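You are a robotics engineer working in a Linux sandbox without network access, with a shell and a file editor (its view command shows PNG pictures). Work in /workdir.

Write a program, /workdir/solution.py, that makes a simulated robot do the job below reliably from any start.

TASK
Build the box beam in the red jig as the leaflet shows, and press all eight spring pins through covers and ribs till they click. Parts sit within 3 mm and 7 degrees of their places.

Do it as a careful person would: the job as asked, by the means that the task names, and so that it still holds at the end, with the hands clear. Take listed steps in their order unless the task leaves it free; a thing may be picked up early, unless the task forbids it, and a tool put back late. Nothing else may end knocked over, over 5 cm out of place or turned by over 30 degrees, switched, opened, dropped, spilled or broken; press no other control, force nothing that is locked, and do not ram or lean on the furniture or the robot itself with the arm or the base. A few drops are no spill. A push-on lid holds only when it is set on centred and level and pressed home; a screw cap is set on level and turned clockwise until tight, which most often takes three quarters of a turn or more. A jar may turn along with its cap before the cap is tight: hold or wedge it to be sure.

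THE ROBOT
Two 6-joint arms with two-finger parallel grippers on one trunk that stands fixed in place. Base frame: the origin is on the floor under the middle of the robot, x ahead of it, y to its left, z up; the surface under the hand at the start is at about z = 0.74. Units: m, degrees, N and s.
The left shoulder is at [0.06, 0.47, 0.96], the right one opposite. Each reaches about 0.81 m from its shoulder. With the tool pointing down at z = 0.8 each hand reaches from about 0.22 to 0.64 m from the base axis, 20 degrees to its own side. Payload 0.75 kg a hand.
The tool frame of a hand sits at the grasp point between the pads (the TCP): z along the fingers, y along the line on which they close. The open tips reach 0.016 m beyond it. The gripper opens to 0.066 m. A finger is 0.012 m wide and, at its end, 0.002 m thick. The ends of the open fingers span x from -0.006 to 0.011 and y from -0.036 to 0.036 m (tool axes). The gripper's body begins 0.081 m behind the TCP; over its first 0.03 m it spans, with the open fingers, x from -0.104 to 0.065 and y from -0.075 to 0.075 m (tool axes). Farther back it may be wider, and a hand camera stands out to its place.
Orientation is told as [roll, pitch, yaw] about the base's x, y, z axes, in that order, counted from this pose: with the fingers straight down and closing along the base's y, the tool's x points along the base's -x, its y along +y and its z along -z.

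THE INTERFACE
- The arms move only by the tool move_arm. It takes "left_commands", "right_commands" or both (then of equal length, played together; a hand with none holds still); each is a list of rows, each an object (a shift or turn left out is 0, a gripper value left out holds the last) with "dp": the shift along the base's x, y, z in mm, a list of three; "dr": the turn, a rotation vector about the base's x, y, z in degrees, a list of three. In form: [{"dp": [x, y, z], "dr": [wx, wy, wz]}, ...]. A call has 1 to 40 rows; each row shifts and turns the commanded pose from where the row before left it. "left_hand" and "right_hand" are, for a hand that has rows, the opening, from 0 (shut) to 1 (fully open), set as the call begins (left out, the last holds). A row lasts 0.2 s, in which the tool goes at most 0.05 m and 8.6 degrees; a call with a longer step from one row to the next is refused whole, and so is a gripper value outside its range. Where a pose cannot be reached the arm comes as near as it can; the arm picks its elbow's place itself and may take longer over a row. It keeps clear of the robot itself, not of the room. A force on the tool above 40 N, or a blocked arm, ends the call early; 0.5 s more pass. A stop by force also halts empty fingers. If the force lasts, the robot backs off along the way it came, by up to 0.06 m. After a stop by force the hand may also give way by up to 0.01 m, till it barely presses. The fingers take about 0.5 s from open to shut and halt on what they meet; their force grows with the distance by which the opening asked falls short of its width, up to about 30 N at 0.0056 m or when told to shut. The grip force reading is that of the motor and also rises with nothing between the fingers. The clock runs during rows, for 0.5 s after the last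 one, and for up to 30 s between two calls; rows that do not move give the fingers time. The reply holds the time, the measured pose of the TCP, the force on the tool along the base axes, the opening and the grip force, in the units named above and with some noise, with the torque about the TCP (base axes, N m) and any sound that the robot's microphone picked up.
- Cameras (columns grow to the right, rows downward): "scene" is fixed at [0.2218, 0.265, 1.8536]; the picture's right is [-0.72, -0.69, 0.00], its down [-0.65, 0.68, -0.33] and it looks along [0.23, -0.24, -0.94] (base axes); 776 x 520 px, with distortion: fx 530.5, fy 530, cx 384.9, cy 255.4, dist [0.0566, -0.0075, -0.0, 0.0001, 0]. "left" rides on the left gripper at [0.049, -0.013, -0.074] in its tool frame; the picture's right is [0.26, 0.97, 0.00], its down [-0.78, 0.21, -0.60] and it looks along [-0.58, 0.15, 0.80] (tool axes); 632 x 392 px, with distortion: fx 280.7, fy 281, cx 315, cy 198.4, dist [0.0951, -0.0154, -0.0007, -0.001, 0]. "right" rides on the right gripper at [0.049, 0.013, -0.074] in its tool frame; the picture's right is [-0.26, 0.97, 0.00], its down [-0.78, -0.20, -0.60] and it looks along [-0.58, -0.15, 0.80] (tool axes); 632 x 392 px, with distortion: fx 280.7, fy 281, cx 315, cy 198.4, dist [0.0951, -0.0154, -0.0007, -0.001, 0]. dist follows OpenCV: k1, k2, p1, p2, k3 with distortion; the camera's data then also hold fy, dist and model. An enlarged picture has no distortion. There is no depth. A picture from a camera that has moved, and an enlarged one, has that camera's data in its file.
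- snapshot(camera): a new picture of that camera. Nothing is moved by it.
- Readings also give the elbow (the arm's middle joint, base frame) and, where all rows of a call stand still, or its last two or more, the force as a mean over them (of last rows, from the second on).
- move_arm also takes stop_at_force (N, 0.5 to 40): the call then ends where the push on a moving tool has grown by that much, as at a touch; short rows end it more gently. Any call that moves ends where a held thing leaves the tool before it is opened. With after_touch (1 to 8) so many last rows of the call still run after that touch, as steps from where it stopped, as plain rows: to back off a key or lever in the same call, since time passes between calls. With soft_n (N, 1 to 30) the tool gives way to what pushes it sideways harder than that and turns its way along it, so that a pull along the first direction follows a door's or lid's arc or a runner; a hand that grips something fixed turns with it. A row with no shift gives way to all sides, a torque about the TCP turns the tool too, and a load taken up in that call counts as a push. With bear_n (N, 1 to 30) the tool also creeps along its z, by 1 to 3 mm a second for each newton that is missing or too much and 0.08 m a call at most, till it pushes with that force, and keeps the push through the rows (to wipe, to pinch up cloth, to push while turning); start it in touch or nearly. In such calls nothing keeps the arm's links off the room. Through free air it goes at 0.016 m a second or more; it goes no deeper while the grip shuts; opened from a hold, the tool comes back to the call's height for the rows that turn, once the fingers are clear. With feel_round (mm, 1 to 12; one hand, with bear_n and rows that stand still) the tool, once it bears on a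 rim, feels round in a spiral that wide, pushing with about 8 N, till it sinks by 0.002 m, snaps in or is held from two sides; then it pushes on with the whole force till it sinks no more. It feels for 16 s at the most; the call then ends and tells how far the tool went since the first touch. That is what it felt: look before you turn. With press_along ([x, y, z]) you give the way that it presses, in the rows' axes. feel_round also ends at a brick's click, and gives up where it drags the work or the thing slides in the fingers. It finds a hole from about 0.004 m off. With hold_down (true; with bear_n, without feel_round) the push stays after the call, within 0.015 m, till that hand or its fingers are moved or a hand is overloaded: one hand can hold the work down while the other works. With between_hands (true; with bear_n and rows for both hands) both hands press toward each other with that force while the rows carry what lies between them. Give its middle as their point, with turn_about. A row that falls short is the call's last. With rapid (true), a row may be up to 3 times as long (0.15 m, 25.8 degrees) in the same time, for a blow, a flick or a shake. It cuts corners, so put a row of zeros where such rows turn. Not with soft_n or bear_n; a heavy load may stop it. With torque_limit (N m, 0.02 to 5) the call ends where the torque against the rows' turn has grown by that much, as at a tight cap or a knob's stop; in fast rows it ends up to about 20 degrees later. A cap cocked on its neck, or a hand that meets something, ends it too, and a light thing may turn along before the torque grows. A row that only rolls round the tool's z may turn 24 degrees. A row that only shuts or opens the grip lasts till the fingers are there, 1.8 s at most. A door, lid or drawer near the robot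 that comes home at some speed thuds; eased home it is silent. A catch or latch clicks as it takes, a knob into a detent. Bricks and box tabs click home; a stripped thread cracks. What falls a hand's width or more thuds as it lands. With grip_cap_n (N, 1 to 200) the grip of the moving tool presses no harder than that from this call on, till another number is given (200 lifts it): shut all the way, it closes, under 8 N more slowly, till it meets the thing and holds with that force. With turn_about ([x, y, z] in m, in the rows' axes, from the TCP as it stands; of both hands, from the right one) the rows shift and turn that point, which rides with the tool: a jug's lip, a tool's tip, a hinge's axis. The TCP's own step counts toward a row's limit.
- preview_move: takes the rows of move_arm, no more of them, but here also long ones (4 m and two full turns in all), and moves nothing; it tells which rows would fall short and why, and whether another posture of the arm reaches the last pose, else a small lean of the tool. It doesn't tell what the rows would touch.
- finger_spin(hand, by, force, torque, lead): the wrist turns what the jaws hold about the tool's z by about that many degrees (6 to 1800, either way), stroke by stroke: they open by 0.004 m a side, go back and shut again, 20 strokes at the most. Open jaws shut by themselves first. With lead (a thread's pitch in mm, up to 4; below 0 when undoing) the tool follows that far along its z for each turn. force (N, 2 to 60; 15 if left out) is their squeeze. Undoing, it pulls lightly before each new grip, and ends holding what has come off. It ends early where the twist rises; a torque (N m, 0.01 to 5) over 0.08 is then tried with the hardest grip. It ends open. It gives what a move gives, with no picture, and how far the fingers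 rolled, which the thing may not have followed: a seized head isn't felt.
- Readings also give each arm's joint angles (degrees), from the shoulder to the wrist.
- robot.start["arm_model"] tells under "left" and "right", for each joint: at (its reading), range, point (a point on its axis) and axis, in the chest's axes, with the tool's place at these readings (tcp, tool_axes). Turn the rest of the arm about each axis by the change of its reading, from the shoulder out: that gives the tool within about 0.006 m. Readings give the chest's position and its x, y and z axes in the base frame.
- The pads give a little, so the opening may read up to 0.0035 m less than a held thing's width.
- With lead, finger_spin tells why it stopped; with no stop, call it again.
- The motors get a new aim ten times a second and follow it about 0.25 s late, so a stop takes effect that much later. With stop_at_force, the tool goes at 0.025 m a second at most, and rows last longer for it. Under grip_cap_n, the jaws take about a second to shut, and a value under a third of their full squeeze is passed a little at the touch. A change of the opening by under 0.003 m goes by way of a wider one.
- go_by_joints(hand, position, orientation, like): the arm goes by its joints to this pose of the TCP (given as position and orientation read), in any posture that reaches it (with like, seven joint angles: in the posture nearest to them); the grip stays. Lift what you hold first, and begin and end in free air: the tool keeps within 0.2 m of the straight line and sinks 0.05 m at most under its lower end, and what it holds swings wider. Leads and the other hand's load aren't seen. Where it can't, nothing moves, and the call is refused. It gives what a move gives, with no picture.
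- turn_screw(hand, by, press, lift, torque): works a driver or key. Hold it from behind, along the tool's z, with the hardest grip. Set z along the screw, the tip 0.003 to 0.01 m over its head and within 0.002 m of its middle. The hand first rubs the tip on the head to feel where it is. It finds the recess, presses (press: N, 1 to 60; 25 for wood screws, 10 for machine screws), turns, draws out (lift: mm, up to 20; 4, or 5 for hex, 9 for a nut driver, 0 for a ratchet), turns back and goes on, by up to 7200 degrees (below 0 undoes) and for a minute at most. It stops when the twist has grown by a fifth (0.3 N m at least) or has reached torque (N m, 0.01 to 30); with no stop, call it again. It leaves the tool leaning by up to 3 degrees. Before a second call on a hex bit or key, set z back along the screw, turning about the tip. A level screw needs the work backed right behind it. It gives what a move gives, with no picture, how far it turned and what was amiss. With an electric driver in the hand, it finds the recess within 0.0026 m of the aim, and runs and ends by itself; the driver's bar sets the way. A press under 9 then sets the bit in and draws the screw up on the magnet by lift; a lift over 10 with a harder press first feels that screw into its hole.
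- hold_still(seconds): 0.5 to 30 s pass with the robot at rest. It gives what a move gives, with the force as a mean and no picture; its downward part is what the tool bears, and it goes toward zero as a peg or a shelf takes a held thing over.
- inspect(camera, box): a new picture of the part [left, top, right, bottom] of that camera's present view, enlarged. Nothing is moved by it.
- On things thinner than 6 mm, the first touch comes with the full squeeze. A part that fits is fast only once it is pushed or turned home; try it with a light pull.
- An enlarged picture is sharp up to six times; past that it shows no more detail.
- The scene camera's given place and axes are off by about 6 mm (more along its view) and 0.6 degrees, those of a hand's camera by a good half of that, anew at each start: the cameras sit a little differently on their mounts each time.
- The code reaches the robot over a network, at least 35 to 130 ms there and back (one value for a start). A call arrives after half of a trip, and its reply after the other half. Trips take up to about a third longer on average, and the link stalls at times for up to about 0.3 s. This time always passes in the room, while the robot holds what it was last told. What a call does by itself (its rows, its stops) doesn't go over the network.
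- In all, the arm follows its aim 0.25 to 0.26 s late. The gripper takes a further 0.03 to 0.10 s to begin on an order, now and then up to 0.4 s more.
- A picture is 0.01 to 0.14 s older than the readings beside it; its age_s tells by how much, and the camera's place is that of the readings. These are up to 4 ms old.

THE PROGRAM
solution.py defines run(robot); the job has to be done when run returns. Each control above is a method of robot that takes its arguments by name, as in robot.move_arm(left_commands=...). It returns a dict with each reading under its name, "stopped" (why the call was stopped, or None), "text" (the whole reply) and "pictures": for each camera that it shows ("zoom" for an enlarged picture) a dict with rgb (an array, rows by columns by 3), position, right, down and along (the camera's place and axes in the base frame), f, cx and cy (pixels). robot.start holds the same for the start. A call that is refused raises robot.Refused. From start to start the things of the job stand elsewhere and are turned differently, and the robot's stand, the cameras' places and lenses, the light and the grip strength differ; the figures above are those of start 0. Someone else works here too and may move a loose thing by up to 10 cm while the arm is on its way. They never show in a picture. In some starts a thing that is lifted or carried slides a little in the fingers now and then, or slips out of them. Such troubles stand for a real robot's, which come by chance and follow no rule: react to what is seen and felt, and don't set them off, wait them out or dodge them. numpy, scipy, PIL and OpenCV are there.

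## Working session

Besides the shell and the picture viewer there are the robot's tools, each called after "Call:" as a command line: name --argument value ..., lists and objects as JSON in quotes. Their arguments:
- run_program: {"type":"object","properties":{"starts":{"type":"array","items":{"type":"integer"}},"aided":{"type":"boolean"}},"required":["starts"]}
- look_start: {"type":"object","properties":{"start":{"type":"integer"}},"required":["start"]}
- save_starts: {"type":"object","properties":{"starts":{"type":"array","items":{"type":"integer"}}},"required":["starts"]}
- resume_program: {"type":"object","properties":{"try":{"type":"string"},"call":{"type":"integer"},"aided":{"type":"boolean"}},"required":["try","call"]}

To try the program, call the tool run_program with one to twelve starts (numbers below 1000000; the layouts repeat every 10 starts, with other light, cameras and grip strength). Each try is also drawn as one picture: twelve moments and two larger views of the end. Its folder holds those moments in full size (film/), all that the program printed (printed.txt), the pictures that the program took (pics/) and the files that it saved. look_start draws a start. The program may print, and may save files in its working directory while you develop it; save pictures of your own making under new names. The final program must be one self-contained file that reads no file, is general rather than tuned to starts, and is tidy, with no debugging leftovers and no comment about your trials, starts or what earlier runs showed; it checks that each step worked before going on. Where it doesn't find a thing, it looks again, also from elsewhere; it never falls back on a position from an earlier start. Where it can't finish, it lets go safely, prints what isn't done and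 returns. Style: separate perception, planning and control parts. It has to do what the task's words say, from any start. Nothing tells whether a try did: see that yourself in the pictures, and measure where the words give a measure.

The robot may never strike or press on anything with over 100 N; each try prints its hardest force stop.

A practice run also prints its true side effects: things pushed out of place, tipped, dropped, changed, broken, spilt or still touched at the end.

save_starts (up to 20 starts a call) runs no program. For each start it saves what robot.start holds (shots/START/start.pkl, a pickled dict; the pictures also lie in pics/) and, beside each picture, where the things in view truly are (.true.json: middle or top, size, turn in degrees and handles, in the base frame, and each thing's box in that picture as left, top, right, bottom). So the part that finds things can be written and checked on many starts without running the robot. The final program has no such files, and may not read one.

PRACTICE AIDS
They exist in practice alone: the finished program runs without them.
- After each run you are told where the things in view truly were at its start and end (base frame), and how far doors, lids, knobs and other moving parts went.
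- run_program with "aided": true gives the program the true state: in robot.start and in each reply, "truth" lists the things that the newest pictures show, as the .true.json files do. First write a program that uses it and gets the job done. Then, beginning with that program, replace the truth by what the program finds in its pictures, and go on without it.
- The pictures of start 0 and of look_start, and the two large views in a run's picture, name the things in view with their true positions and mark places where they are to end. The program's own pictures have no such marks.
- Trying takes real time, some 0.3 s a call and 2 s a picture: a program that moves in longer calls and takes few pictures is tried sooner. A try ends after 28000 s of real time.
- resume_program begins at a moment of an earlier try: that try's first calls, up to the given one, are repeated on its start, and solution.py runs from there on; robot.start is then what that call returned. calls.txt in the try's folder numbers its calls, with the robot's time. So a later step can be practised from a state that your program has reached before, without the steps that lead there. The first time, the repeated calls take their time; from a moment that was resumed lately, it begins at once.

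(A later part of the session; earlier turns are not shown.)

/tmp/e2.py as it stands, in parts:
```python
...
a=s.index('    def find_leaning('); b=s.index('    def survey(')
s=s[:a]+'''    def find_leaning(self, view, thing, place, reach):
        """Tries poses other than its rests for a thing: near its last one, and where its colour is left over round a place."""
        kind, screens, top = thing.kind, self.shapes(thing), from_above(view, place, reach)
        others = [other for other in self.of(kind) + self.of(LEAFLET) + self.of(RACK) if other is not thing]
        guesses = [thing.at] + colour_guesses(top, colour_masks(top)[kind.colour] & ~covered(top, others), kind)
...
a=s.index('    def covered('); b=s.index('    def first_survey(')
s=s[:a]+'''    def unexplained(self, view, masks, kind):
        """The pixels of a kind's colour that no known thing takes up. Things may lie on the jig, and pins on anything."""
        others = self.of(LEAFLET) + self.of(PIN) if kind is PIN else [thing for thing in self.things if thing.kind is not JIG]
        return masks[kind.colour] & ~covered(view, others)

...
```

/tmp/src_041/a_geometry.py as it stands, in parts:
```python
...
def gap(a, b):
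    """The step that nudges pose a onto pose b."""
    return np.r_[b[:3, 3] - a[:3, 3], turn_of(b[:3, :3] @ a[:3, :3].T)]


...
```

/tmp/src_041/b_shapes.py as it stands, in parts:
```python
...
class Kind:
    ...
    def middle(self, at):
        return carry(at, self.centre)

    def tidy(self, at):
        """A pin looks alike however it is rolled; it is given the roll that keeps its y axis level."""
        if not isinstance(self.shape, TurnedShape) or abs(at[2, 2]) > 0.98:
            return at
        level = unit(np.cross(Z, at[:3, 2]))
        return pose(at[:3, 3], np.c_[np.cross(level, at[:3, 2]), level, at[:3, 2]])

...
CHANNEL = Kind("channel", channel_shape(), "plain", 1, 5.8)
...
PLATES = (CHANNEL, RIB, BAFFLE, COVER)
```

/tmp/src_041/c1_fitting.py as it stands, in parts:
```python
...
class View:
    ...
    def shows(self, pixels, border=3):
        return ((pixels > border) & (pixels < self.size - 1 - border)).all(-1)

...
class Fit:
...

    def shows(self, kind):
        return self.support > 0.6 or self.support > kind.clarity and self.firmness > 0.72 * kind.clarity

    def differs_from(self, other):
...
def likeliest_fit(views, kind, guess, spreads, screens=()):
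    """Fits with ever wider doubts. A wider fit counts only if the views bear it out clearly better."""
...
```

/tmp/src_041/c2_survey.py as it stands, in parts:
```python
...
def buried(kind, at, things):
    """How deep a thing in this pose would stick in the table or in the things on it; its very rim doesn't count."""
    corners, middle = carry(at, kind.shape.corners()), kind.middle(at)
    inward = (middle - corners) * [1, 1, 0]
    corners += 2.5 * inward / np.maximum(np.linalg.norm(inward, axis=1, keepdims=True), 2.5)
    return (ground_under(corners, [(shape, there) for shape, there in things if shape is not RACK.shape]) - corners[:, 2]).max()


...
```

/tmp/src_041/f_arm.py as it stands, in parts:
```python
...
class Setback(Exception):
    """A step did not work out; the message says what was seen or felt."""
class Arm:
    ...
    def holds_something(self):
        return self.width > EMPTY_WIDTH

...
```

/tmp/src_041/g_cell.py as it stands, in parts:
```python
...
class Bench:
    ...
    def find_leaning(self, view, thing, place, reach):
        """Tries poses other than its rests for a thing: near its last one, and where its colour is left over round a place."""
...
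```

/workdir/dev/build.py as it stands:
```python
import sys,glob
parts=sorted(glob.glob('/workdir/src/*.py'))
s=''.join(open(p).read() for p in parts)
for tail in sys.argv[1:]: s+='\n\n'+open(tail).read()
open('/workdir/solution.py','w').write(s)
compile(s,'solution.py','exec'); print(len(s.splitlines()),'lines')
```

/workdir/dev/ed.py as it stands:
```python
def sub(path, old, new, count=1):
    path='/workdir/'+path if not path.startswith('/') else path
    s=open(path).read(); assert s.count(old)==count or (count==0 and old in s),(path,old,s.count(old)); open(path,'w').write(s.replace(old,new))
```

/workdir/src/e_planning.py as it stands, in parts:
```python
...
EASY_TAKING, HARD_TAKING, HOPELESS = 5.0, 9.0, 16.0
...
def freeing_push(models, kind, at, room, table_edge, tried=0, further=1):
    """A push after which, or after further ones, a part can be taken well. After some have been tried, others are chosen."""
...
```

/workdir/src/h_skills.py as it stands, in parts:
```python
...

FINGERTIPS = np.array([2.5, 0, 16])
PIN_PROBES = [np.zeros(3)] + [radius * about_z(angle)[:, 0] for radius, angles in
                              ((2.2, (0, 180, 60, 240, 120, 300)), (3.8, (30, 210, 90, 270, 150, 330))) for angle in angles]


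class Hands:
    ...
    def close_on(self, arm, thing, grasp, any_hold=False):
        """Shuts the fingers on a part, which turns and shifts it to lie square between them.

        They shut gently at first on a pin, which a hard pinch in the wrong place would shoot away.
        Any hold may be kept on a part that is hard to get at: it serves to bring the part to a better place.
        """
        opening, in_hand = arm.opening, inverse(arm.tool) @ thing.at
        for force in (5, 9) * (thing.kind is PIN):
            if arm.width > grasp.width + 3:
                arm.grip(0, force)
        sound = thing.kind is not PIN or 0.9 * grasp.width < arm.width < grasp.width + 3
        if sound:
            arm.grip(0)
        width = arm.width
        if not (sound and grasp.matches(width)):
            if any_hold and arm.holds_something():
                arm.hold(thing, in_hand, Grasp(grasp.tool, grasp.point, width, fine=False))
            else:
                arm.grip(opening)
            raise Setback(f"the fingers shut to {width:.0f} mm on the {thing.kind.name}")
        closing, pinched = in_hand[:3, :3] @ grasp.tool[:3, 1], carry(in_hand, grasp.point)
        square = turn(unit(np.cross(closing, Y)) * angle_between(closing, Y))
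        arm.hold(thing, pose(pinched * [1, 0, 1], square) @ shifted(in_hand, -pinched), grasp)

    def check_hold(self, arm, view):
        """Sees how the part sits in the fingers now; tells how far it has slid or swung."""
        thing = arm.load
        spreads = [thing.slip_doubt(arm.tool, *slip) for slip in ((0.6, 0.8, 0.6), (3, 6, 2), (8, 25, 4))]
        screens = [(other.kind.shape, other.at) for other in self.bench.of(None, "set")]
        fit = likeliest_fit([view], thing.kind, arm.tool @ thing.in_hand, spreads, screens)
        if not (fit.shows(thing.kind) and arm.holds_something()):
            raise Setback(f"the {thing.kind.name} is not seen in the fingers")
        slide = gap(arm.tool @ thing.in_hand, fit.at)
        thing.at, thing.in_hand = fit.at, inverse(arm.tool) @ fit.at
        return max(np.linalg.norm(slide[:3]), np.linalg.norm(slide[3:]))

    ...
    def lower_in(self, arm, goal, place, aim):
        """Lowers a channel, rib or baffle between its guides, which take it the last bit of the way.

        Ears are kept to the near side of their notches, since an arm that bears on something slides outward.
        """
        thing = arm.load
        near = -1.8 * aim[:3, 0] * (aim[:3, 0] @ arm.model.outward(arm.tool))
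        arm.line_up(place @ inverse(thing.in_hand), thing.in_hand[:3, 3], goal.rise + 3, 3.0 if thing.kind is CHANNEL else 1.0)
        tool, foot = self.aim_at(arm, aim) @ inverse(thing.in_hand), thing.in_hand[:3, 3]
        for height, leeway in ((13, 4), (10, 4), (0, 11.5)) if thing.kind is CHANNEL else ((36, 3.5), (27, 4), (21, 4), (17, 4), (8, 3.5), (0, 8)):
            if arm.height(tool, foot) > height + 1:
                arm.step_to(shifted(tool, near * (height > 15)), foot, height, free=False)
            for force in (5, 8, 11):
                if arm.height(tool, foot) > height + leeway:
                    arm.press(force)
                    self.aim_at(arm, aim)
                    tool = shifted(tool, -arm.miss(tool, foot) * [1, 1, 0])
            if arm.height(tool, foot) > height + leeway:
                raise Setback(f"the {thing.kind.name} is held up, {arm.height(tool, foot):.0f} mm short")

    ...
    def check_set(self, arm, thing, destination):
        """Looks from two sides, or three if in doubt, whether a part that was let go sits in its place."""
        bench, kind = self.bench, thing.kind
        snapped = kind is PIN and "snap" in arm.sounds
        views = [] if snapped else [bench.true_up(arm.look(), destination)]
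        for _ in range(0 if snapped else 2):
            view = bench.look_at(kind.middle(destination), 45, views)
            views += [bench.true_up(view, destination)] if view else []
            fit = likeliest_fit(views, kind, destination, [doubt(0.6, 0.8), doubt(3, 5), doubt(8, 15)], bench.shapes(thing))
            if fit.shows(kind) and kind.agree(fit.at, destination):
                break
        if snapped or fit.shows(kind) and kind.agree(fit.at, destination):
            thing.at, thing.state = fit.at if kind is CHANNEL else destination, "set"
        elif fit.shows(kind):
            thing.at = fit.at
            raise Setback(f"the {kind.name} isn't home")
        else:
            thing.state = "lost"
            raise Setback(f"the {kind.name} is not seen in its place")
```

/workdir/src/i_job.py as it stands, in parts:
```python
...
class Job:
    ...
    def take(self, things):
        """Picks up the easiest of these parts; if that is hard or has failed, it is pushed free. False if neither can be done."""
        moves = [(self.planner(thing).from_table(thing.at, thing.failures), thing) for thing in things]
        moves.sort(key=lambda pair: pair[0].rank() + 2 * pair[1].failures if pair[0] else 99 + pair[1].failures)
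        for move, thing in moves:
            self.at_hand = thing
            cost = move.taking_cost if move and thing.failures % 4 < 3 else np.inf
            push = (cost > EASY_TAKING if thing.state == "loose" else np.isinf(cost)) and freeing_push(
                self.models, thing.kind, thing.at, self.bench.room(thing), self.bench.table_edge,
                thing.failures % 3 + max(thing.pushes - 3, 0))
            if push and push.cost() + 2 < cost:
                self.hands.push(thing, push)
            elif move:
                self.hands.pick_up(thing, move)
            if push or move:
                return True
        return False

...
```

```bash
cd /workdir && cat src/b_shapes.py
```

```text
RIB_NOTCHES, BAFFLE_NOTCHES = (-103, -25, 25, 103), (-128, 0, 128)
COVER_HOLES = [(x, y) for x in (-30, 30) for y in (-16.5, 16.5)]
RACK_SLOTS = [pose((x, 0, 6)) for x in (-40, 0, 40)]
CHANNEL_PLAY = np.array([0.6, 0.6, 0, 0, 0, 0.25])
PIN_SHOULDER, PIN_COLLAR, PIN_LENGTH = 12.8, 38.5, 45.0


def channel_shape():
    shape, crest = Shape(), [(-135, 46)]
    for n in sorted(RIB_NOTCHES + BAFFLE_NOTCHES):
        crest += [(n - 3.4, 46), (n - 1.4, 43), (n - 1.4, 31), (n + 1.4, 31), (n + 1.4, 43), (n + 3.4, 46)]
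    crest += [(135, 46)]
    teeth = [(-135, 31), (-135, 43)] + crest + [(135, 43), (135, 31)]
    for side in (1, -1):
        for y, foot in ((27, 0), (25, 2)):
            shape.line(shape.lift([(-135, foot)] + crest + [(135, foot)], 1, side * y), True)
            shape.line([(side * 135, -y, foot), (side * 135, y, foot)])
        for x, z in crest:
            shape.line([(x, side * 27, z), (x, side * 25, z)])
        shape.solid(rectangle(-135, 135, 0, 31), 1, side * 27, side * 25)
        for first in range(0, len(teeth), 6):
            shape.solid(teeth[first:first + 6], 1, side * 27, side * 25)
    shape.solid(rectangle(-135, 135, -27, 27), 2, 0, 2)
    return shape


def web_shape(back, front, height):
    """The plate with two ears that ribs and baffles have in common."""
    shape, lower = Shape(), [(22.5, 0), (24.6, 2.6), (24.6, 29.5)]
    shape.prism(mirrored(lower + [(30, 29.5), (30, height)]), 0, back, front, convex=False)
    shape.solid(mirrored(lower), 0, back, front)
    shape.solid(rectangle(-30, 30, 29.5, height), 0, back, front)
    for x in (back, front):
        shape.ring((0, 18), 8.1, 0, x)
    return shape


def rib_shape():
    shape = web_shape(-9, -7, 38)
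    shape.prism(rectangle(-7, 9, -24.55, 24.55), 2, 36, 38)
    shape.prism(rectangle(-7, 9, -22.5, 22.5), 2, 0, 1.6)
    for y in (-16.5, 16.5):
        shape.ring((1, y), 2.6, 2, 38)
    return shape


def baffle_shape():
    shape = web_shape(-1, 1, 66)
    for x in (-1, 1):
        shape.ring((0, 57), 3.35, 0, x)
    return shape


def cover_shape():
    shape = Shape()
    shape.prism(mirrored([(5.5, 15), (5.5, 0), (24.5, 0), (24.5, 2), (7.5, 2), (7.5, 17)]), 0, -62.5, 62.5, convex=False)
    shape.solid(rectangle(-7.5, 7.5, 15, 17), 0, -62.5, 62.5)
    for side in (1, -1):
        shape.solid(rectangle(side * 5.5, side * 24.5, 0, 2), 0, -62.5, 62.5)
        shape.solid(rectangle(side * 5.5, side * 7.5, 0, 17), 0, -62.5, 62.5)
    for hole in COVER_HOLES:
        shape.ring(hole, 2.85, 2, 2)
    return shape


def pin_shape():
    return TurnedShape([(0, 0.7), (3.8, 2.1), (PIN_SHOULDER, 2.1), (PIN_SHOULDER, 6), (35.4, 6), (35.4, 7),
                        (PIN_COLLAR, 7), (PIN_COLLAR, 3.5), (PIN_LENGTH, 3.5)], rims=[0, 2, 3, 5, 6, 7, 8])


def jig_shape():
    shape = box_shape((-164.7, -54.75, 0.3), (164.7, 54.75, 9.1))
    shape.line(shape.lift(rectangle(-45.4, 45.4, 35.7, 50.2), 2, 10.1), True)
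    for end in (1, -1):
        shape.prism([(end * x, z) for x, z in ((135.6, 10), (149, 10), (149, 22.25), (138.45, 22.25), (135.6, 17.4))],
                    1, -26.95, 26.95)
        for side in (1, -1):
            shape.prism([(side * y, z) for y, z in ((27.55, 10), (43, 10), (43, 22.25), (30.4, 22.25), (27.55, 17.4))],
                        0, end * 105.1, end * 125)
            shape.ring((end * 155, side * 45), 3.5, 2, 10.2)
    return shape


def stand_shape(half_length, half_width, height, bolt, holes=()):
    """A plain block bolted to the table: the baffles' rack, or the pins' stand."""
    shape = box_shape((-half_length, -half_width, 0), (half_length, half_width, height))
    for signs in itertools.product((1, -1), repeat=2):
        shape.ring(np.multiply(signs, bolt), 3.4, 2, height + 0.5)
        for hole in holes:
            shape.ring(np.multiply(signs, hole), 2.6, 2, height)
    return shape


def fingers_shape(width):
    """The fingers as their own camera sees them, in the tool's frame."""
    shape, half = Shape(), width / 2 - 0.1
    for side in (1, -1):
        tip = np.array([(7.5, half, 16), (7.5, half + 1.5, 16), (-2.5, half + 1.5, 16), (-2.5, half, 16)]) * [1, side, 1]
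        root = np.array([(18, half + 3.7, -34), (18.5, half + 20.6, -34),
                         (-19, half + 20.6, -34), (-19, half + 4.5, -34)]) * [1, side, 1]
        shape.line(tip, True)
        for a, b in zip(tip, root):
            shape.line([a, a + 0.8 * (b - a)])
        shape.solids.append(np.vstack([tip, root]))
        shape.solids.append(np.vstack([root, [(x, side * (half + y), -64) for x in (-27, 27) for y in (5, 25)],
                                       [(27, side * (half + y), -45) for y in (5, 22)]]))
    return shape


def leaflet_shape():
    """The leaflet's stand, from the middle of its lower edge; it leans back along x."""
    shape = Shape()
    shape.line([(152, -211, 264), (0, -211, 0), (0, 211, 0), (152, 211, 264)])
    shape.solid([(0, 0), (152, 264), (190, 0)], 1, -211, 211)
    return shape


class Kind:
    """A sort of thing. Its rests are the ways it can lie on the table, its twins the turns that leave it alike.

    Its clarity is the least share of its edges that a picture of it shows.
    """

    def __init__(self, name, shape, colour, count=1, weight=0.0, rests=(np.eye(4),), two_fold=True):
        self.name, self.shape, self.colour, self.count, self.weight = name, shape, colour, count, weight
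        self.twins = [np.eye(4)] + [level_pose((0, 0, 0), 180)] * two_fold
        self.rests = []
        for rest in rests:
            corners = carry(rest, shape.corners())
            self.rests.append(shifted(rest, -np.r_[(corners.min(0) + corners.max(0))[:2] / 2, corners[:, 2].min()]))
        self.centre = (shape.corners().min(0) + shape.corners().max(0)) / 2
        self.clarity = 0.33 if isinstance(shape, TurnedShape) else 0.4

    def middle(self, at):
        return carry(at, self.centre)

    def tidy(self, at):
        """A pin looks alike however it is rolled; it is given the roll that keeps its y axis level."""
        if not isinstance(self.shape, TurnedShape) or abs(at[2, 2]) > 0.98:
            return at
        level = unit(np.cross(Z, at[:3, 2]))
        return pose(at[:3, 3], np.c_[np.cross(level, at[:3, 2]), level, at[:3, 2]])

    def agree(self, one, other):
        """Whether two poses are the same but for the play that a part has in its place."""
        corners = self.shape.corners() * ([0, 0, 1] if isinstance(self.shape, TurnedShape) else 1)
        return bool((np.abs(carry(one, corners) - carry(other, corners)) < [3.5, 3.5, 2.0]).all())

    def flips(self, at):
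        """The pose, and those turned over about its middle, which have much the same outline."""
        return [at] + [at @ pose(self.centre, turn(180 * axis)) @ pose(-self.centre) for axis in (X, Y, Z)]

    def lies_flat(self, at):
        """Whether a pose is one of its rests on the table."""
        return any(angle_between(at[2, :3], rest[2, :3]) < 4 and abs(self.middle(at)[2] - self.middle(rest)[2] - TABLE) < 2.5
                   for rest in self.rests)

    def resemble(self, one, other):
        """Whether two poses on the table could be taken for each other from afar."""
        return np.linalg.norm(self.middle(one) - self.middle(other)) < 9 and abs(np.sin(np.radians(gap(one, other)[5]))) < 0.2

    def overlap(self, one, other):
        """Whether two poses are too near each other to belong to two things."""
        return np.linalg.norm(self.middle(one) - self.middle(other)) < 0.8 * np.ptp(self.shape.corners(), axis=0).min() + 1


def tipped(axis, *angles):
    return [pose(rotation=turn(angle * axis)) for angle in angles]


JIG = Kind("jig", jig_shape(), "red", 1, two_fold=False)
LEAFLET = Kind("leaflet", leaflet_shape(), "white", 1, two_fold=False)
RACK = Kind("rack", stand_shape(65.2, 20.2, 21.3, (56, 12)), "plain", 1)
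PIN_STAND = Kind("pin stand", stand_shape(78, 40.2, 16, (75, 37), [(18, 20), (54, 20)]), "white", 1)
CHANNEL = Kind("channel", channel_shape(), "plain", 1, 5.8)
RIB = Kind("rib", rib_shape(), "gold", 4, 0.5, tipped(Y, 0, -90, 90, 180), two_fold=False)
BAFFLE = Kind("baffle", baffle_shape(), "dark", 3, 0.5, tipped(Y, 90))
FULL_RACK = Kind("full rack", joined([(RACK.shape, np.eye(4))] + [(BAFFLE.shape, slot) for slot in RACK_SLOTS]), "plain", 1)
COVER = Kind("cover", cover_shape(), "blue", 2, 1.5, tipped(X, 0, 180, 138.6))
PIN = Kind("pin", pin_shape(), "orange", 8, 0.2, tipped(Y, 87.5), two_fold=False)
PLATES = (CHANNEL, RIB, BAFFLE, COVER)
```

```bash
cd /workdir && cp -r src /tmp/src_043 && python3 - <<'E'
import sys; sys.path.insert(0,'dev')
from ed import sub
sub('src/i_job.py','''            push = (cost > EASY_TAKING if thing.state == "loose" else np.isinf(cost)) and freeing_push(''',
'''            push = (cost > EASY_TAKING if thing.state == "loose" and thing.pushes < 3 else np.isinf(cost)) and freeing_push(''')
sub('src/h_skills.py','''        for height, leeway in ((13, 4), (10, 4), (0, 11.5)) if thing.kind is CHANNEL else ((36, 3.5), (27, 4), (21, 4), (17, 4), (8, 3.5), (0, 8)):
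''','''        for height, leeway in CHANNEL_STAGES if thing.kind is CHANNEL else WEB_STAGES:
''')
sub('src/h_skills.py','''FINGERTIPS = np.array([2.5, 0, 16])
''','''FINGERTIPS = np.array([2.5, 0, 16])
CHANNEL_STAGES = (13, 4), (10, 4), (0, 11.5)  # heights to aim at on the way down, each with what it may be missed by
WEB_STAGES = (36, 3.5), (27, 4), (21, 4), (17, 4), (8, 3.5), (0, 10.5)
''')
sub('src/h_skills.py','0.9 * grasp.width < arm.width < grasp.width + 3','grasp.width - 1.7 < arm.width < grasp.width + 3')
sub('src/c1_fitting.py','''    def shows(self, kind):
        return self.support > 0.6 or self.support > kind.clarity and self.firmness > 0.72 * kind.clarity
''','''    def shows(self, kind, expected=None):
        """Whether a thing of that kind is there. It takes less to believe that if the thing is where it was expected."""
        unmoved = expected is not None and np.linalg.norm(kind.middle(self.at) - kind.middle(expected)) < 3.5
        least = kind.clarity * (0.83 if unmoved else 1)
        return self.support > 0.6 or self.support > least and self.firmness > 0.72 * least
''')
sub('src/h_skills.py','''        fit = likeliest_fit([view], thing.kind, arm.tool @ thing.in_hand, spreads, screens)
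        if not (fit.shows(thing.kind) and arm.holds_something()):
            raise Setback(f"the {thing.kind.name} is not seen in the fingers")
        slide = gap(arm.tool @ thing.in_hand, fit.at)
''','''        expected = arm.tool @ thing.in_hand
        fit = likeliest_fit([view], thing.kind, expected, spreads, screens)
        if not (fit.shows(thing.kind, expected) and arm.holds_something()):
            raise Setback(f"the {thing.kind.name} is not seen in the fingers")
        slide = gap(expected, fit.at)
''')
sub('src/g_cell.py','''        if fit.shows(kind):
            thing.at = kind.tidy(fit.at)
        doubtful = not fit.shows(kind) or thing.state == "loose" and buried(kind, fit.at, screens) > 4
        return kind in PLATES and doubtful and self.find_leaning(view, thing, kind.middle(thing.at), 70) or fit.shows(kind)
''','''        there = fit.shows(kind, thing.at)
        if there:
            thing.at = kind.tidy(fit.at)
        doubtful = not fit.shows(kind) or thing.state == "loose" and buried(kind, fit.at, screens) > 4
        return kind in PLATES and doubtful and self.find_leaning(view, thing, kind.middle(thing.at), 70) or there
''')
E
grep -n "def matches" -A6 src/e_planning.py; grep -n "Grasp(" src/e_planning.py; cat dev/tail.py dev/t2.py
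```

```text
165:    def matches(self, width):
166-        return max(self.width - 4, EMPTY_WIDTH) < width < self.width + 3
167-
168-
169-def both_ways(*values):
170-    return [0] + [sign * value for value in values for sign in (1, -1)]
171-
187:        grasps.append(Grasp(tool, point, width, cost, **traits))
326:        self.grasp = Grasp(grasp.tool, grasp.point, grasp.width, 0, grasp.fine and abs(self.twist[1]) < 20, grasp.twist)
414:        grasps.append(Grasp(tool, collar, 7, (angle_between(tool[:3, 2], -Z) / 40) ** 2))
# ---------------- development only ----------------
import pickle,time,traceback,sys,os,io
np.set_printoptions(precision=2,suppress=True,linewidth=170)
class Spy:
    def __init__(s,robot,n=0): s._r=robot; s.n=n; s.start=robot.start; s.Refused=robot.Refused; s.last=robot.start; s.truth=None
    def __getattr__(s,name):
        f=getattr(s._r,name)
        def call(**k):
            r=f(**k); s.n+=1; s.last=r if 'time' in r else s.last
            if r.get('truth'): s.truth=r['truth']
            extra=[l for l in r['text'].splitlines() if 'stops so far' not in l and any(w in l.lower() for w in ('heard','sound','click','thud','stop','short','felt','sank'))]
            if extra: print('   [%d] %s: %s'%(s.n,name,' / '.join(extra)[:400]))
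            return r
        return call
G=globals(); SPY=[None]; QUIET=[True]; KEEP=[False]; VIEWS=[]
NAMED={k:v for k,v in G.items() if isinstance(v,(Kind,type))}
NAMED.update({k+'.shape':v.shape for k,v in list(NAMED.items()) if isinstance(v,Kind)}); NAMED.update({'goal%d'%i:g for i,g in enumerate(GOALS)})
IDS={id(v):k for k,v in NAMED.items()}
class P(pickle.Pickler):
    def persistent_id(s,o): return 'robot' if o is SPY[0] else IDS.get(id(o))
class U(pickle.Unpickler):
    def persistent_load(s,k): return SPY[0] if k=='robot' else NAMED[k]
def checkpoint(job,k):
    for a in job.bench.arms: a.reply={x:v for x,v in a.reply.items() if x!='pictures'}
    P(open('ck_%d.pkl'%SPY[0].n,'wb')).dump((job,k)); print('=== checkpoint call %d (goal %s) t=%.0f cpu=%.0f'%(SPY[0].n,k,SPY[0].last['time'],time.process_time()))
def overlay(view,items,scale=1,img=None):
    im=cv2.resize(view.rgb[:,:,::-1],None,fx=scale,fy=scale,interpolation=cv2.INTER_CUBIC).copy() if img is None else img
    for shape,at,*rest in items:
        t=Trace(view,shape,at,rest[0] if rest else (),count=2000)
        if not len(t.points): continue
        px,n,_=t.linearise(at); off,st=t.match(px,n,1.5)
        for p,o,s in zip(px,off,st):
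            c=(0,255,0) if s>0.3 and abs(o)<1.3 else (0,0,255)
            q=((p+0.5)*scale-0.5).round().astype(int); im[q[1],q[0]]=c
            if scale>1: im[q[1]:q[1]+2,q[0]:q[0]+2]=c
    return im
_fit=fit_shape; _lik=likeliest_fit; IM={}; HOLD=[]
def f1(v): return '['+' '.join('%.1f'%x for x in v)+']'
def draw(view,shape,at,screens):
    n=SPY[0].n
    if view.size[0]<800:
        IM[n]=overlay(view,[(shape,at,screens)],2,IM.get(n)); cv2.imwrite('v%03d.jpg'%n,IM[n],[1,80])
        for m in [m for m in IM if m!=n]: del IM[m]
def keep(who,name,views,shape,guess,spread,screens,at):
    if KEEP[0]: P(open('fits.pkl','ab')).dump((SPY[0].n,who,name,[(cv2.imencode('.jpg',v.rgb,[1,97])[1],v.f,v.middle,v.camera,v.screens) for v in views],shape,guess,spread,screens,at))
def true_off(kind,at):
    T=[1000*np.array(t['centre']) for t in (SPY[0].truth or []) if kind.name in t['name'] and 'centre' in t]
    if not T: return ''
    d=min((kind.middle(at)-t for t in T),key=np.linalg.norm)
    return ' TRUE'+f1(d) if np.linalg.norm(d)<40 else ''
def likeliest_fit(views,kind,guess,spreads,screens=()):
    HOLD.clear(); fit=_lik(views,kind,guess,spreads,screens); who=sys._getframe(1).f_code.co_name
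    print('   [%d] %s #%d %s d %s%s'%(SPY[0].n,who.replace('check_',''),HOLD.index(fit),' '.join('%.2f/%.2f'%(f.support,f.firmness) for f in HOLD),f1(gap(guess,fit.at)),true_off(kind,fit.at)))
    draw(views[-1],kind.shape,fit.at,screens); keep(who,kind.name,views,kind.shape,guess,spreads,screens,fit.at)
    return fit
def fit_shape(views,shape,guess,spread,screens=(),tries=6):
    fit=_fit(views,shape,guess,spread,screens,tries); who=sys._getframe(1).f_code.co_name
    if who=='<genexpr>' or who=='<listcomp>': who=sys._getframe(2).f_code.co_name
    if who=='likeliest_fit': HOLD.append(fit)
    elif not QUIET[0] and who not in('best_resting_fit','leaning_fit'):
        name=IDS.get(id(shape),'beam').split('.')[0]
        print('   [%d] %s %.2f/%.2f n%d d %s%s'%(SPY[0].n,who,fit.support,fit.firmness,fit.points,f1(gap(guess,fit.at)),true_off(G[name],fit.at) if name in G else ''))
        draw(views[0],shape,fit.at,screens); keep(who,name,views,shape,guess,spread,screens,fit.at)
    return fit
def trace(cls,name,say):
    f=getattr(cls,name)
    def g(s,*a,**k):
        r=f(s,*a,**k)
        if not QUIET[0]: print(say(s,r,*a,**k))
        return r
    setattr(cls,name,g)
def before(cls,name,say):
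    f=getattr(cls,name)
    def g(s,*a,**k):
        print(say(s,*a,**k)); return f(s,*a,**k)
    setattr(cls,name,g)
def tilt(t): return 't%.0f%s'%(angle_between(t[:3,2],-Z),'H' if t[2,0]>0 else 'L')
trace(Arm,'step_to',lambda s,r,goal,point,height,free=True,**k:'   [%d] step h%.0f %s rot %.1f'%(SPY[0].n,height,f1(-s.miss(goal,point)),np.linalg.norm(gap(goal,s.tool)[3:])))
trace(Arm,'glide',lambda s,r,*t,**k:'   [%d] glide %s'%(SPY[0].n,f1(gap(t[-1],s.tool))))
trace(Arm,'grip',lambda s,r,o,*a:'   [%d] grip %s -> %.1f force %.1f'%(SPY[0].n,o,s.width,s.reading('grasp_force')))
before(Hands,'pick_up',lambda s,th,m:'PICK %s %s by %s %s o%s w%s sk%s cost %.1f final %s'%(th.kind.name,th.kind.middle(th.at).round(),m.side,tilt(th.at@m.approach),m.opening,m.grasp.width,m.twist,m.cost,m.final))
before(Hands,'set_down',lambda s,a,d:'SET DOWN %s %s'%(d[:3,3].round(),tilt(d@inverse(a.load.in_hand))))
before(Hands,'hand_over',lambda s,a,m:'HAND OVER %s %s %s'%(m.destination[:3,3].round(),tilt(m.destination@inverse(a.load.in_hand)),tilt(m.destination@m.taker.approach)))
before(Hands,'build_in',lambda s,a,g,d:'BUILD IN %s %s by %s %s bend %.0f'%(g.kind.name,g.in_channel[:3,3],a.side,tilt(d@inverse(a.load.in_hand)),a.model.joints(d@inverse(a.load.in_hand))[2]-a.linkage.crook))
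_send=Arm.send
def send(s,commands,*a,**k):
    q0,aim0,c0=s.q.copy(),s.aim.copy(),s.command.copy()
    try: return _send(s,commands,*a,**k)
    finally:
        pickle.dump(dict(n=SPY[0].n,side=s.side,who=sys._getframe(1).f_code.co_name,q0=q0,aim0=aim0,c0=c0,commands=np.array(commands),c1=s.command,aim=s.aim,q=s.q,payload=s.payload,astray=s.astray,free=sys._getframe(1).f_locals.get('free',True),
                         F=s.reading('ft_force'),M=s.reading('moment'),terms=s.slack.terms.copy(),raw=s.reading('joint angles')),open('moves.pkl','ab')) if KEEP[0] else 0
Arm.send=send
def resumed(robot):
    """resume_program: the checkpoint is named in /workdir/dev/resume.txt"""
    if robot.start['time']<1: return None
    path=open('/workdir/dev/resume.txt').read().strip(); SPY[0].n=int(path.split('_')[-1][:-4])
    return U(open(path,'rb')).load()
trace(Bench,'survey',lambda s,r:'SURVEY '+' '.join('%s%s%s'%(t.kind.name[:3],t.kind.middle(t.at).round().astype(int),'LOST' if t.state=='lost' else '') for t in s.things if t.state in('loose','lost')))
trace(Arm,'press',lambda s,r,f:'   [%d] press %d at %s F %s w %.1f'%(SPY[0].n,f,f1(s.tool[:3,3]),f1(s.reading('ft_force')),s.width))
before(Hands,'push',lambda s,th,p:'PUSH %s %s by %s %s way %s'%(th.kind.name,th.kind.middle(th.at).round(),p.side,tilt(th.at@p.approach),p.way.round()))
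before(Hands,'discard',lambda s,a:'DISCARD %s'%a.load.kind.name)
before(Hands,'press_home',lambda s,th,d:'PRESS HOME %s'%f1(gap(d,th.at)))
trace(Bench,'look_at',lambda s,r,t,*a:'   [%d] look_at %s %s'%(SPY[0].n,t.round(),'none' if r is None else 'from %s'%(r.camera[:3,3]-t).round()))
_search=Bench.search
def search(s):
    if s.of(None,'lost'): print('SEARCH',[t.kind.name for t in s.of(None,'lost')])
    return _search(s)
Bench.search=search
_setback=Setback.__init__
def sb(s,*a): print('!! [%d] %s'%(SPY[0].n,str(a[0])[:150])); _setback(s,*a)
Setback.__init__=sb
trace(Bench,'find_leaning',lambda s,r,v,th,*a:'   [%d] LEANING %s %s %s %s %s'%(SPY[0].n,th.kind.name,r,th.state,f1(th.kind.middle(th.at)),f1(th.at[2,:3])))
SETBACKS_PER_GOAL=7; KEEP[0]=True
def run(robot):
    SPY[0]=spy=Spy(robot); t0=time.time()
    try:
        job,k0=resumed(robot) or (None,0)
        if job is None:
            job=Job(spy); job.bench.take_stock(); print(' '.join('%s%s%s'%(t.kind.name[:3],t.kind.middle(t.at).round().astype(int),'LOST' if t.state=='lost' else '') for t in job.bench.things)); checkpoint(job,0)
        QUIET[0]=False
        for k in range(k0,18):
            if not job.fill(GOALS[k]): break
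            checkpoint(job,k+1)
        job.leave()
        print('RESULT',18-len(job.open_goals()),'calls',spy.n,'real %.0f'%(time.time()-t0))
    except Exception: traceback.print_exc(file=sys.stdout)
    finally: print('\n'*3000)
```

```bash
cd /workdir && sed -n 1,330p src/e_planning.py
```

```text
# ======================================================================================
# PLANNING: room for the hand, grasps, and ways from a part's place to its goal
# ======================================================================================

FULL_OPENING, EMPTY_WIDTH = 66.0, 0.45
PLATFORM = box_shape((-200, -620, 700), (190, 620, 835))
FREE_HEIGHT = TABLE + 100
HOVER = 35.0
EASY_TAKING, HARD_TAKING, HOPELESS = 5.0, 9.0, 16.0


@functools.lru_cache(maxsize=None)
def hand_shape(opening, side):
    """The room that a hand takes, in the tool's frame; all but the fingers have some to spare."""
    shape, half = Shape(), opening / 2
    sections = [(16, -3, 8, 0, 2.2), (-34, -19, 19, 3, 21), (-45, -22, 27, 3, 23), (-76, -27, 27, 3, 26)]
    for sign in (1, -1):
        rings = [[(x, sign * (half + y), z) for x, y in rectangle(*sides)] for z, *sides in sections]
        shape.solids += [np.vstack(rings[:2]), np.vstack(rings[1:])]
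    camera = -13 if side == "left" else 13
    for low, high in (((-32, -78, -110), (27, 78, -73)), ((-118, -28, -143), (-55, 28, -87)),
                      ((20, camera - 17, -100), (68, camera + 17, -66)), ((-58, -36, -235), (40, 36, -106))):
        shape.solid(rectangle(low[0], high[0], low[1], high[1]), 2, low[2], high[2])
    return shape


def hand_on_table(opening, side, tool):
    """The hand's shape, and the tool's pose lifted as far as the table would lift it."""
    hand = hand_shape(opening, side)
    return hand, shifted(tool, max(TABLE - carry(tool, hand.corners())[:, 2].min(), 0) * Z)


def depth_in(planes, points):
    """The least distance of the points from the convex solids; below zero inside."""
    if not len(planes) or not len(points):
        return np.inf
    return float((planes[..., :3] @ points.T.astype(np.float32) + planes[..., 3:]).max(1).min())


class Room:
    """What a hand may run into above the table: some shapes, each a (shape, pose)."""

    def __init__(self, things):
        self.things = [(shape, at, inverse(at), carry(at, shape.corners())) for shape, at in things]
        self.low = np.array([corners.min(0) for *_, corners in self.things]).reshape(-1, 3)
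        self.high = np.array([corners.max(0) for *_, corners in self.things]).reshape(-1, 3)

    def clearance(self, shape, at, enough=8.0):
        """How far a shape stays from everything, up to enough."""
        solids = [carry(at, solid) for solid in shape.solids]
        corners, back = np.vstack(solids), inverse(at)
        low, high = (np.array([extreme(solid, 0) for solid in solids]) for extreme in (np.min, np.max))
        meets = ((low[:, None] < self.high + enough) & (high[:, None] > self.low - enough)).all(2)
        least = enough
        for index in np.flatnonzero(meets.any(0)):
            other, there, from_there, _ = self.things[index]
            least = min(least, depth_in(other.planes(), carry(from_there, corners)),
                        depth_in(shape.planes()[meets[:, index]], carry(back @ there, other.ridges())))
        return least


def raised(model, tool, points, height):
    """The tool lifted till these points of it are at that height, and drawn in as far as the reach asks."""
    tool = shifted(tool, max(height - carry(tool, points)[:, 2].min(), 0) * Z)
    inward = -model.outward(tool)
    for _ in range(40):
        if model.joints(tool)[2] > model.linkage.crook + 19:
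            break
        tool = shifted(tool, 4 * inward)
    return tool


def stand_off(model, tool, carried, room, back=40.0):
    """The tool drawn back along its fingers, and lifted till all that it carries is clear: a place to look from."""
    tool = shifted(tool, -back * tool[:3, 2])
    for _ in range(20):
        tool = raised(model, shifted(tool, 5 * Z), np.zeros((1, 3)), 0)
        if all(room.clearance(shape, tool @ at, 15) >= 15 for shape, at in carried):
            break
    return tool


def straight(model, start, end, near):
    steps = int(np.linalg.norm(gap(start, end)) / 30) + 1
    return [model.joints(nudged(start, gap(start, end) * k / steps), near) for k in range(1, steps + 1)]


def plan_path(model, q, goal, carried, room):
    """Joint angles that lead to the goal: straight if it is near, else over the things. Carried: the (shape, pose) on the tool."""
    points = np.vstack([carry(at, shape.corners()) for shape, at in carried])
    start, end = model.tool(q), model.joints(goal)
    if np.linalg.norm(gap(start, goal)) < 100 and np.abs(end - q).max() < 30:
        path = straight(model, start, goal, q)
        if all(room.clearance(shape, model.tool(step) @ at, 12) >= 12 for step in path for shape, at in carried):
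            return path
    trials = []
    for height, draw in itertools.product((0, 30, 70, 130), (0, 60, 140)):
        ups = [raised(model, tool, points, FREE_HEIGHT + height) for tool in (start, goal)]
        ins = [shifted(up, draw * unit((model.linkage.shoulder - up[:3, 3]) * [1, 1, 0])) for up in ups]
        first, last = model.joints(ins[0], q), model.joints(ins[1], end)
        between = [model.tool(step) for step in np.linspace(first, last, int(np.abs(last - first).max() / 12) + 3)]
        least = min(min(carry(tool, points)[:, 2].min() - FREE_HEIGHT + 20 for tool in between),
                    min(room.clearance(shape, tool @ at, 25) - 15 for tool in between[1:-1] for shape, at in carried))
        path = straight(model, start, ups[0], q) + [first, last, model.joints(ups[1], end)]
        trials.append((least, path + straight(model, ups[1], goal, end)))
        if least > 9:
            break
    return max(trials, key=lambda trial: trial[0])[1]


def paced(path, top=38.0, gain=9.0):
    """Samples of a path of joint angles, one a row, that gather speed gently and slow down for corners; then a rest."""
    legs = np.diff(path, axis=0) * [10, 10, 9, 5, 5, 5]
    lengths = np.linalg.norm(legs, axis=1) + 1e-6
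    marks, real = np.r_[0, np.cumsum(lengths)], np.flatnonzero(lengths > 0.5)
    bends = np.linalg.norm(np.diff(legs[real] / lengths[real, None], axis=0), axis=1)
    corners, limits = np.r_[0, marks[real[1:]], marks[-1]], gain / np.r_[2, np.maximum(bends, gain / top), 2]
    along, speed = [0.0], 0.0
    while along[-1] < marks[-1]:
        speed = min(top, speed + gain, np.sqrt(limits ** 2 + 2 * gain * np.abs(corners - along[-1] - speed / 2)).min())
        along.append(along[-1] + speed)
    along = np.r_[along[1:], along[-1]] * marks[-1] / along[-1]
    return np.column_stack([np.interp(along, marks, angles) for angles in path.T])


def viewpoint(model, target, distance, tilt, swing, roll, high=0.0):
    """A tool pose whose camera faces the target, or has it high in its picture, over the fingers.

    The tool tilts away from the shoulder, is swung aside, and is rolled.
    """
    away = target - model.linkage.shoulder
    rotation = about_z(np.degrees(np.arctan2(away[1], away[0])) + swing) @ about_y(-tilt) @ POINTING_DOWN @ about_z(roll)
    camera = pose(rotation=rotation) @ inverse(model.fingers)
    tool = pose(target - distance * unit(camera[:3, 2] - high * camera[:3, 1]) - camera[:3, 3], rotation)
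    return raised(model, tool, hand_shape(FULL_OPENING, model.side).corners(), FREE_HEIGHT)


def best_view(model, target, distances, room, dislike):
    """The easiest free tool pose whose camera faces the target. Dislike gives a cost for the direction of the sight."""
    choices = []
    for distance, tilt, swing, roll in itertools.product(distances, range(0, 76, 15), range(-40, 41, 20), (-150, 150, 0)):
        tool = viewpoint(model, target, distance, tilt, swing, roll, 0.3)
        camera = tool @ inverse(model.fingers)
        sight = target - camera[:3, 3]
        if angle_between(sight, camera[:3, 2] - 0.3 * camera[:3, 1]) < 12 and sight[2] < -0.3 * distance:
            cost = model.strain(model.joints(tool)) + np.linalg.norm(sight) / 200 + dislike(unit(sight))
            choices.append((cost, len(choices), tool))
    hand = hand_shape(FULL_OPENING, model.side)
    return next((tool for cost, _, tool in sorted(choices) if cost < 9 and room.clearance(hand, tool, 40) >= 40), None)


class Grasp:
    """A pinch of a part: the tool's pose in the part's frame, the pinched point and the width between the pads.

    A grasp that isn't fine only serves to move the part to another place on the table.
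    The fingers may come up to the twist off square, and turn the part as they shut.
    """

    def __init__(self, tool, point, width, cost=0.0, fine=True, twist=0):
        self.tool, self.point, self.width = tool, np.array(point, float), width
        self.cost, self.fine, self.twist = cost, fine, twist

    def matches(self, width):
        return max(self.width - 4, EMPTY_WIDTH) < width < self.width + 3


def both_ways(*values):
    return [0] + [sign * value for value in values for sign in (1, -1)]


TILTS = both_ways(15, 25, 32, 37, 42, 47, 52, 58)


def fan(points, closing, up, width, floor, tilts=TILTS, **traits):
    """Pinches at some (point, cost), from above and tilted about the closing line, with the camera on either side.

    The fingers pass the point as far as they can while their lowest corner sinks no more than floor below it.
    """
    grasps = []
    for (point, cost), tilt, flip in itertools.product(points, tilts, (1, -1)):
        toward, slope = -turn(tilt * closing) @ up, np.radians(abs(tilt))
        across = np.cross(flip * closing, toward)
        depth = min((floor - 5.5 * np.sin(slope)) / np.cos(slope), 8.0)
        tool = pose(point + (depth - 16) * toward - 2.5 * across, np.c_[across, flip * closing, toward])
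        grasps.append(Grasp(tool, point, width, cost, **traits))
    return grasps


rough = functools.partial(fan, fine=False)


def side_on(grasps):
    """Adds a cost to those pinches in which the hand's camera would look along the part's z axis."""
    for grasp in grasps:
        grasp.cost += 1.5 * unit(carry(grasp.tool, (49, 0, -74)) - grasp.point)[2] ** 4
    return grasps


GRASPS = {
    CHANNEL: fan([((x, 0, 30), (x / 10) ** 2) for x in both_ways(10, 18)], Y, Z, 54, 12),
    RIB: fan([((0, y, 34), (y / 14) ** 2) for y in both_ways(8, 15)], X, Z, 18, 9, twist=15),
    BAFFLE: fan([((0, y, z), (y / 25) ** 2 + (z < 55) * 0.2) for y in both_ways(10, 19) for z in (57, 46)], X, Z, 2, 8),
    COVER: fan([((x, 0, 11), (x / 28) ** 2) for x in both_ways(15, 30, 45)], Y, Z, 15, 7, twist=46),
    PIN: side_on(fan([((0, 0, 29), 0), ((0, 0, 32), 0.5), ((0, 0, 23), 0.3)], Y, -X, 12, 5.4, twist=58)),
}
ROUGH_GRASPS = {
    RIB: rough([((0, y, 38.5), 1) for y in both_ways(6)], X, Z, 18, 9, TILTS[5:], twist=42)
    + rough([((3, y, z), 0.5) for y in both_ways(15) for z in (0.8, 37)], Z, X, 2, 8, twist=52)
    + rough([((-8, 0, 34), 3)], Y, Z, 60, 9)
    + rough([((2, 0, 37), 1)], Y, X, 49, 7.5)
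    + rough([((-8, 0, 16), 1)], Y, -X, 49, 9)
    + rough([((-8, 0, 12), 2)], Y, -Z, 49, 8)
    + rough([((0, y, 4), abs(y) / 10) for y in both_ways(12)], X, -Z, 18, 9, twist=15)
    + [grasp for up in (X, -X) for grasp in rough([((0, y, 19), 1) for y in both_ways(12)], Z, up, 38, 7.5)],
    BAFFLE: [grasp for up in (X, -X) for grasp in rough([((0, 0, 18), 1)], Y, up, 49, 1.5, TILTS[:5])]
    + rough([((0, y, 8), 1) for y in both_ways(12)], X, -Z, 2, 8)
    + [grasp for side in (1, -1) for grasp in rough([((0, 20 * side, z), 1) for z in (15, 35, 55)], X, side * Y, 2, 8)],
    COVER: rough([((x, 0, 1), 1 + (x / 28) ** 2) for x in both_ways(15, 30)], Y, -Z, 49, 8, twist=12),
    PIN: rough([((0, 0, 38), 2)], Y, -X, 14, 5.4, twist=36) + rough([((0, 0, 16), 2)], Y, -X, 12, 5.4, twist=36)
    + [grasp for side in (1, -1)
       for grasp in rough([((0, 1.5 * side, PIN_LENGTH / 2), 1.5)], Z, -X, PIN_LENGTH, 5.4, side * np.array(TILTS[1::2]))],
}
SPARES = (20, 12, 7)
TWISTS = {
    RIB: [(skew, 0) for skew in both_ways(15, 30, 42, 52)],
    COVER: [(skew, 0) for skew in both_ways(12, 24, 36, 46)],
    PIN: [(skew, roll) for roll in both_ways(14, 26, 36) for skew in both_ways(12, 24, 36, 48, 58) if abs(skew) < 30 or not roll],
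}


class Reach:
    """What each grasp of a part costs one arm at each of some poses. Crowding is looked into only when asked.

    With twists there is one pose, and the hand comes skewed about the upright and rolled about the part's z axis
    by each of these pairs of angles; the closing fingers then turn the part square.
    """

    def __init__(self, model, kind, grasps, poses, room, spares, lift=HOVER * Z, twists=((0, 0),), held=False):
        self.model, self.kind, self.grasps, self.room, self.spares, self.held = model, kind, grasps, room, spares, held
        self.poses, self.twists = np.repeat(poses, len(twists), 0), np.tile(twists, (len(poses), 1))
        self.tools = self.poses[:, None] @ np.array([grasp.tool for grasp in grasps])
        pivots = carry(poses[0], [grasp.point for grasp in grasps])
        for place in np.flatnonzero(self.twists.any(1)):
            rotation = about_z(self.twists[place, 0]) @ turn(self.twists[place, 1] * poses[0][:3, 2])
            self.tools[place, :, :3] = rotation @ self.tools[place, :, :3]
            self.tools[place, :, :3, 3] += pivots - pivots @ rotation.T
        lifted = pose(lift) @ self.tools
        self.cost = (model.strain(model.joints(self.tools)) + model.strain(model.joints(lifted))) / 2
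        self.cost += ((self.twists != 0) + (self.twists / [24, 15]) ** 2).sum(1, keepdims=True)
        self.cost[np.abs(self.twists).max(1, keepdims=True) > [grasp.twist for grasp in grasps]] = np.inf
        self.cost += (np.maximum(np.degrees(np.arccos(-self.tools[..., 2, 2].clip(-1, 1))) - 52, 0) / 8) ** 2
        floor = TABLE - 2 - 3 * held - np.abs(self.twists[:, 1:]) / 25
        for width in {grasp.width for grasp in grasps}:
            lowest = (self.tools[..., 2, :3] @ hand_shape(width, model.side).corners().T).min(-1) + self.tools[..., 2, 3]
            self.cost[(lowest < floor) & [grasp.width == width for grasp in grasps]] = np.inf
        self.own, self.fine = np.array([grasp.cost for grasp in grasps]), np.array([grasp.fine for grasp in grasps])
        self.openings = {}

    def check(self, place, index):
        """Adds the cost of crowding and picks the opening; tells whether that had been done before."""
        if (place, index) in self.openings:
            return True
        own, tool, choices = Room([(self.kind.shape, self.poses[place])] * (not self.held)), self.tools[place, index], []
        width, skewed, side = self.grasps[index].width, self.twists[place, 0] != 0, self.model.side
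        for rank, spare in enumerate((18, 26, 38, 54) if skewed else self.spares):
            opening = min(width + spare, FULL_OPENING)
            (hand, landed), least = hand_on_table(opening, side, tool), 5.0
            for above in (shifted(landed, rise * Z) for rise in (0, 10, 24)):
                least = min(least, self.room.clearance(hand, above, 5.0))
                if least < 0.2 or own.clearance(hand, above, 3.0) < (1.7 if skewed else 0.8):
                    break
            else:
                shutting = (self.room.clearance(*hand_on_table(part, side, tool), 1) for part in np.arange(opening - 8, width, -8))
                if landed[2, 3] < tool[2, 3] + 9 and all(clearance > 0 for clearance in shutting):
                    choices.append((0.3 * rank + ((5 - least) / 3) ** 2, opening))
                    if least >= 5:
                        break
        if choices and skewed:
            squared = tool @ inverse(self.grasps[index].tool)
            choices = choices if self.room.clearance(self.kind.shape, squared, 1.0) > 0 else []
        crowding, self.openings[place, index] = min(choices, default=(np.inf, None))
        self.cost[place, index] += crowding
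        return False

    def check_best(self, index):
        return self.check(self.cost[:, index].argmin(), index)

    def easiest(self, limit=np.inf):
        """The cheapest grasp that has room, and its cost; that is infinite if none stays under the limit."""
        while True:
            total = self.cost.min(0) + self.own
            index = total.argmin()
            if not total[index] < limit:
                return index, np.inf
            if self.check_best(index):
                return index, total[index]


def takings(models, kind, at, room, failures=0, twisted=True):
    """For each arm, the ways to take a part up from where it lies. Each failure brings other ways to the fore."""
    grasps = GRASPS[kind] + ROUGH_GRASPS.get(kind, [])
    grasps = [grasp for grasp in grasps if at[2, :3] @ grasp.tool[:3, 2] < -0.35] or grasps
    twists = TWISTS[kind] if twisted and kind in TWISTS else [(0, 0)]
    sources = [Reach(model, kind, grasps, [at], room, SPARES, twists=twists) for model in models]
    for source in sources * (failures > 1):
        source.cost += 3 * np.random.default_rng(failures).random(len(source.grasps))
    for source in sources * (kind is CHANNEL):
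        loads = [source.model.linkage.loads(q, kind.weight)[1] for q in source.model.joints(source.tools[0])]
        source.cost += (np.maximum(np.array(loads) + 0.6 - SHOULDER_STRENGTH, 0) / 0.6) ** 2
    return sources


def taking_cost(models, kind, at, room, limit=np.inf):
    return min(source.easiest(limit)[1] for source in takings(models, kind, at, room))


class Move:
    """One carry of a part: who takes it and how, and where it goes: to its goal, onto the table, or to the other hand."""

    def __init__(self, cost, source, index, destination, final=False, taker=None):
        place, grasp = source.cost[:, index].argmin(), source.grasps[index]
        self.cost, self.side = cost, source.model.side
        self.twist, self.taking_cost = source.twists[place], source.cost[place, index]
        self.grasp = Grasp(grasp.tool, grasp.point, grasp.width, 0, grasp.fine and abs(self.twist[1]) < 20, grasp.twist)
        self.approach = inverse(source.poses[place]) @ source.tools[place, index]
        self.opening, self.destination, self.final, self.taker = source.openings[place, index], destination, final, taker

    def rank(self):
```

```bash
cd /workdir && python3 dev/build.py && python3 - <<'E'
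import ast,re,collections
s=open('solution.py').read(); t=ast.parse(s)
L=[len(l) for l in s.splitlines()]
print('lines',len(L),'>120',sum(l>120 for l in L),'>130',sum(l>130 for l in L),'>140',sum(l>140 for l in L),'max',max(L))
names=collections.Counter(re.findall(r'[A-Za-z_]\w*',s))
defs=[]
for n in ast.walk(t):
    if isinstance(n,(ast.FunctionDef,ast.ClassDef)): defs.append(n.name)
    if isinstance(n,ast.Name) and isinstance(n.ctx,ast.Store): defs.append(n.id)
    if isinstance(n,ast.Attribute) and isinstance(n.ctx,ast.Store): defs.append(n.attr)
    if isinstance(n,ast.arg): defs.append(n.arg)
print('once:',sorted({d for d in defs if names[d]<2}))
# unused locals / args
for f in ast.walk(t):
    if isinstance(f,ast.FunctionDef):
        st={n.id for n in ast.walk(f) if isinstance(n,ast.Name) and isinstance(n.ctx,ast.Store)}|{a.arg for a in f.args.args}
        ld={n.id for n in ast.walk(f) if isinstance(n,ast.Name) and isinstance(n.ctx,ast.Load)}
        u=st-ld-{'_','self'}
        if u: print(f.name,u)
# attributes stored but never loaded
st={n.attr for n in ast.walk(t) if isinstance(n,ast.Attribute) and isinstance(n.ctx,ast.Store)}
ld={n.attr for n in ast.walk(t) if isinstance(n,ast.Attribute) and isinstance(n.ctx,ast.Load)}
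print('attr never read',st-ld)
print([l for l in s.splitlines() if 'print(' in l or 'open(' in l or 'import ' in l])
print([l.strip() for l in s.splitlines() if '#' in l and '====' not in l])
E
```

```text
2728 lines
lines 2728 >120 79 >130 15 >140 3 max 142
once: []
edges_from {'eye'}
calibrate {'camera'}
slip_in {'goal'}
attr never read set()
['import functools', 'import itertools', 'import re', 'import cv2', 'import numpy as np', 'from scipy.spatial import ConvexHull', 'from scipy.spatial.transform import Rotation', '                print(setback)', '        print(setback)', '    print("Not done: " + ", ".join(missing) if missing else "The beam is built and all eight pins are home.")']
['# GEOMETRY: poses and the shapes of the things', '# PERCEPTION: pictures, and shapes fitted to their edges', "# PLANNING: the arms' kinematics", 'SHOULDER_STRENGTH = 8.6  # N m: against more than this a shoulder may hold and sink, but not rise', "# PLANNING: room for the hand, grasps, and ways from a part's place to its goal", '# CONTROL: the arms', '# CONTROL: what is known of the table, and how the robot looks for it', '# CONTROL: handling the parts', 'CHANNEL_STAGES = (13, 4), (10, 4), (0, 11.5)  # heights to aim at on the way down, each with what it may be missed by', '# THE JOB']
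```

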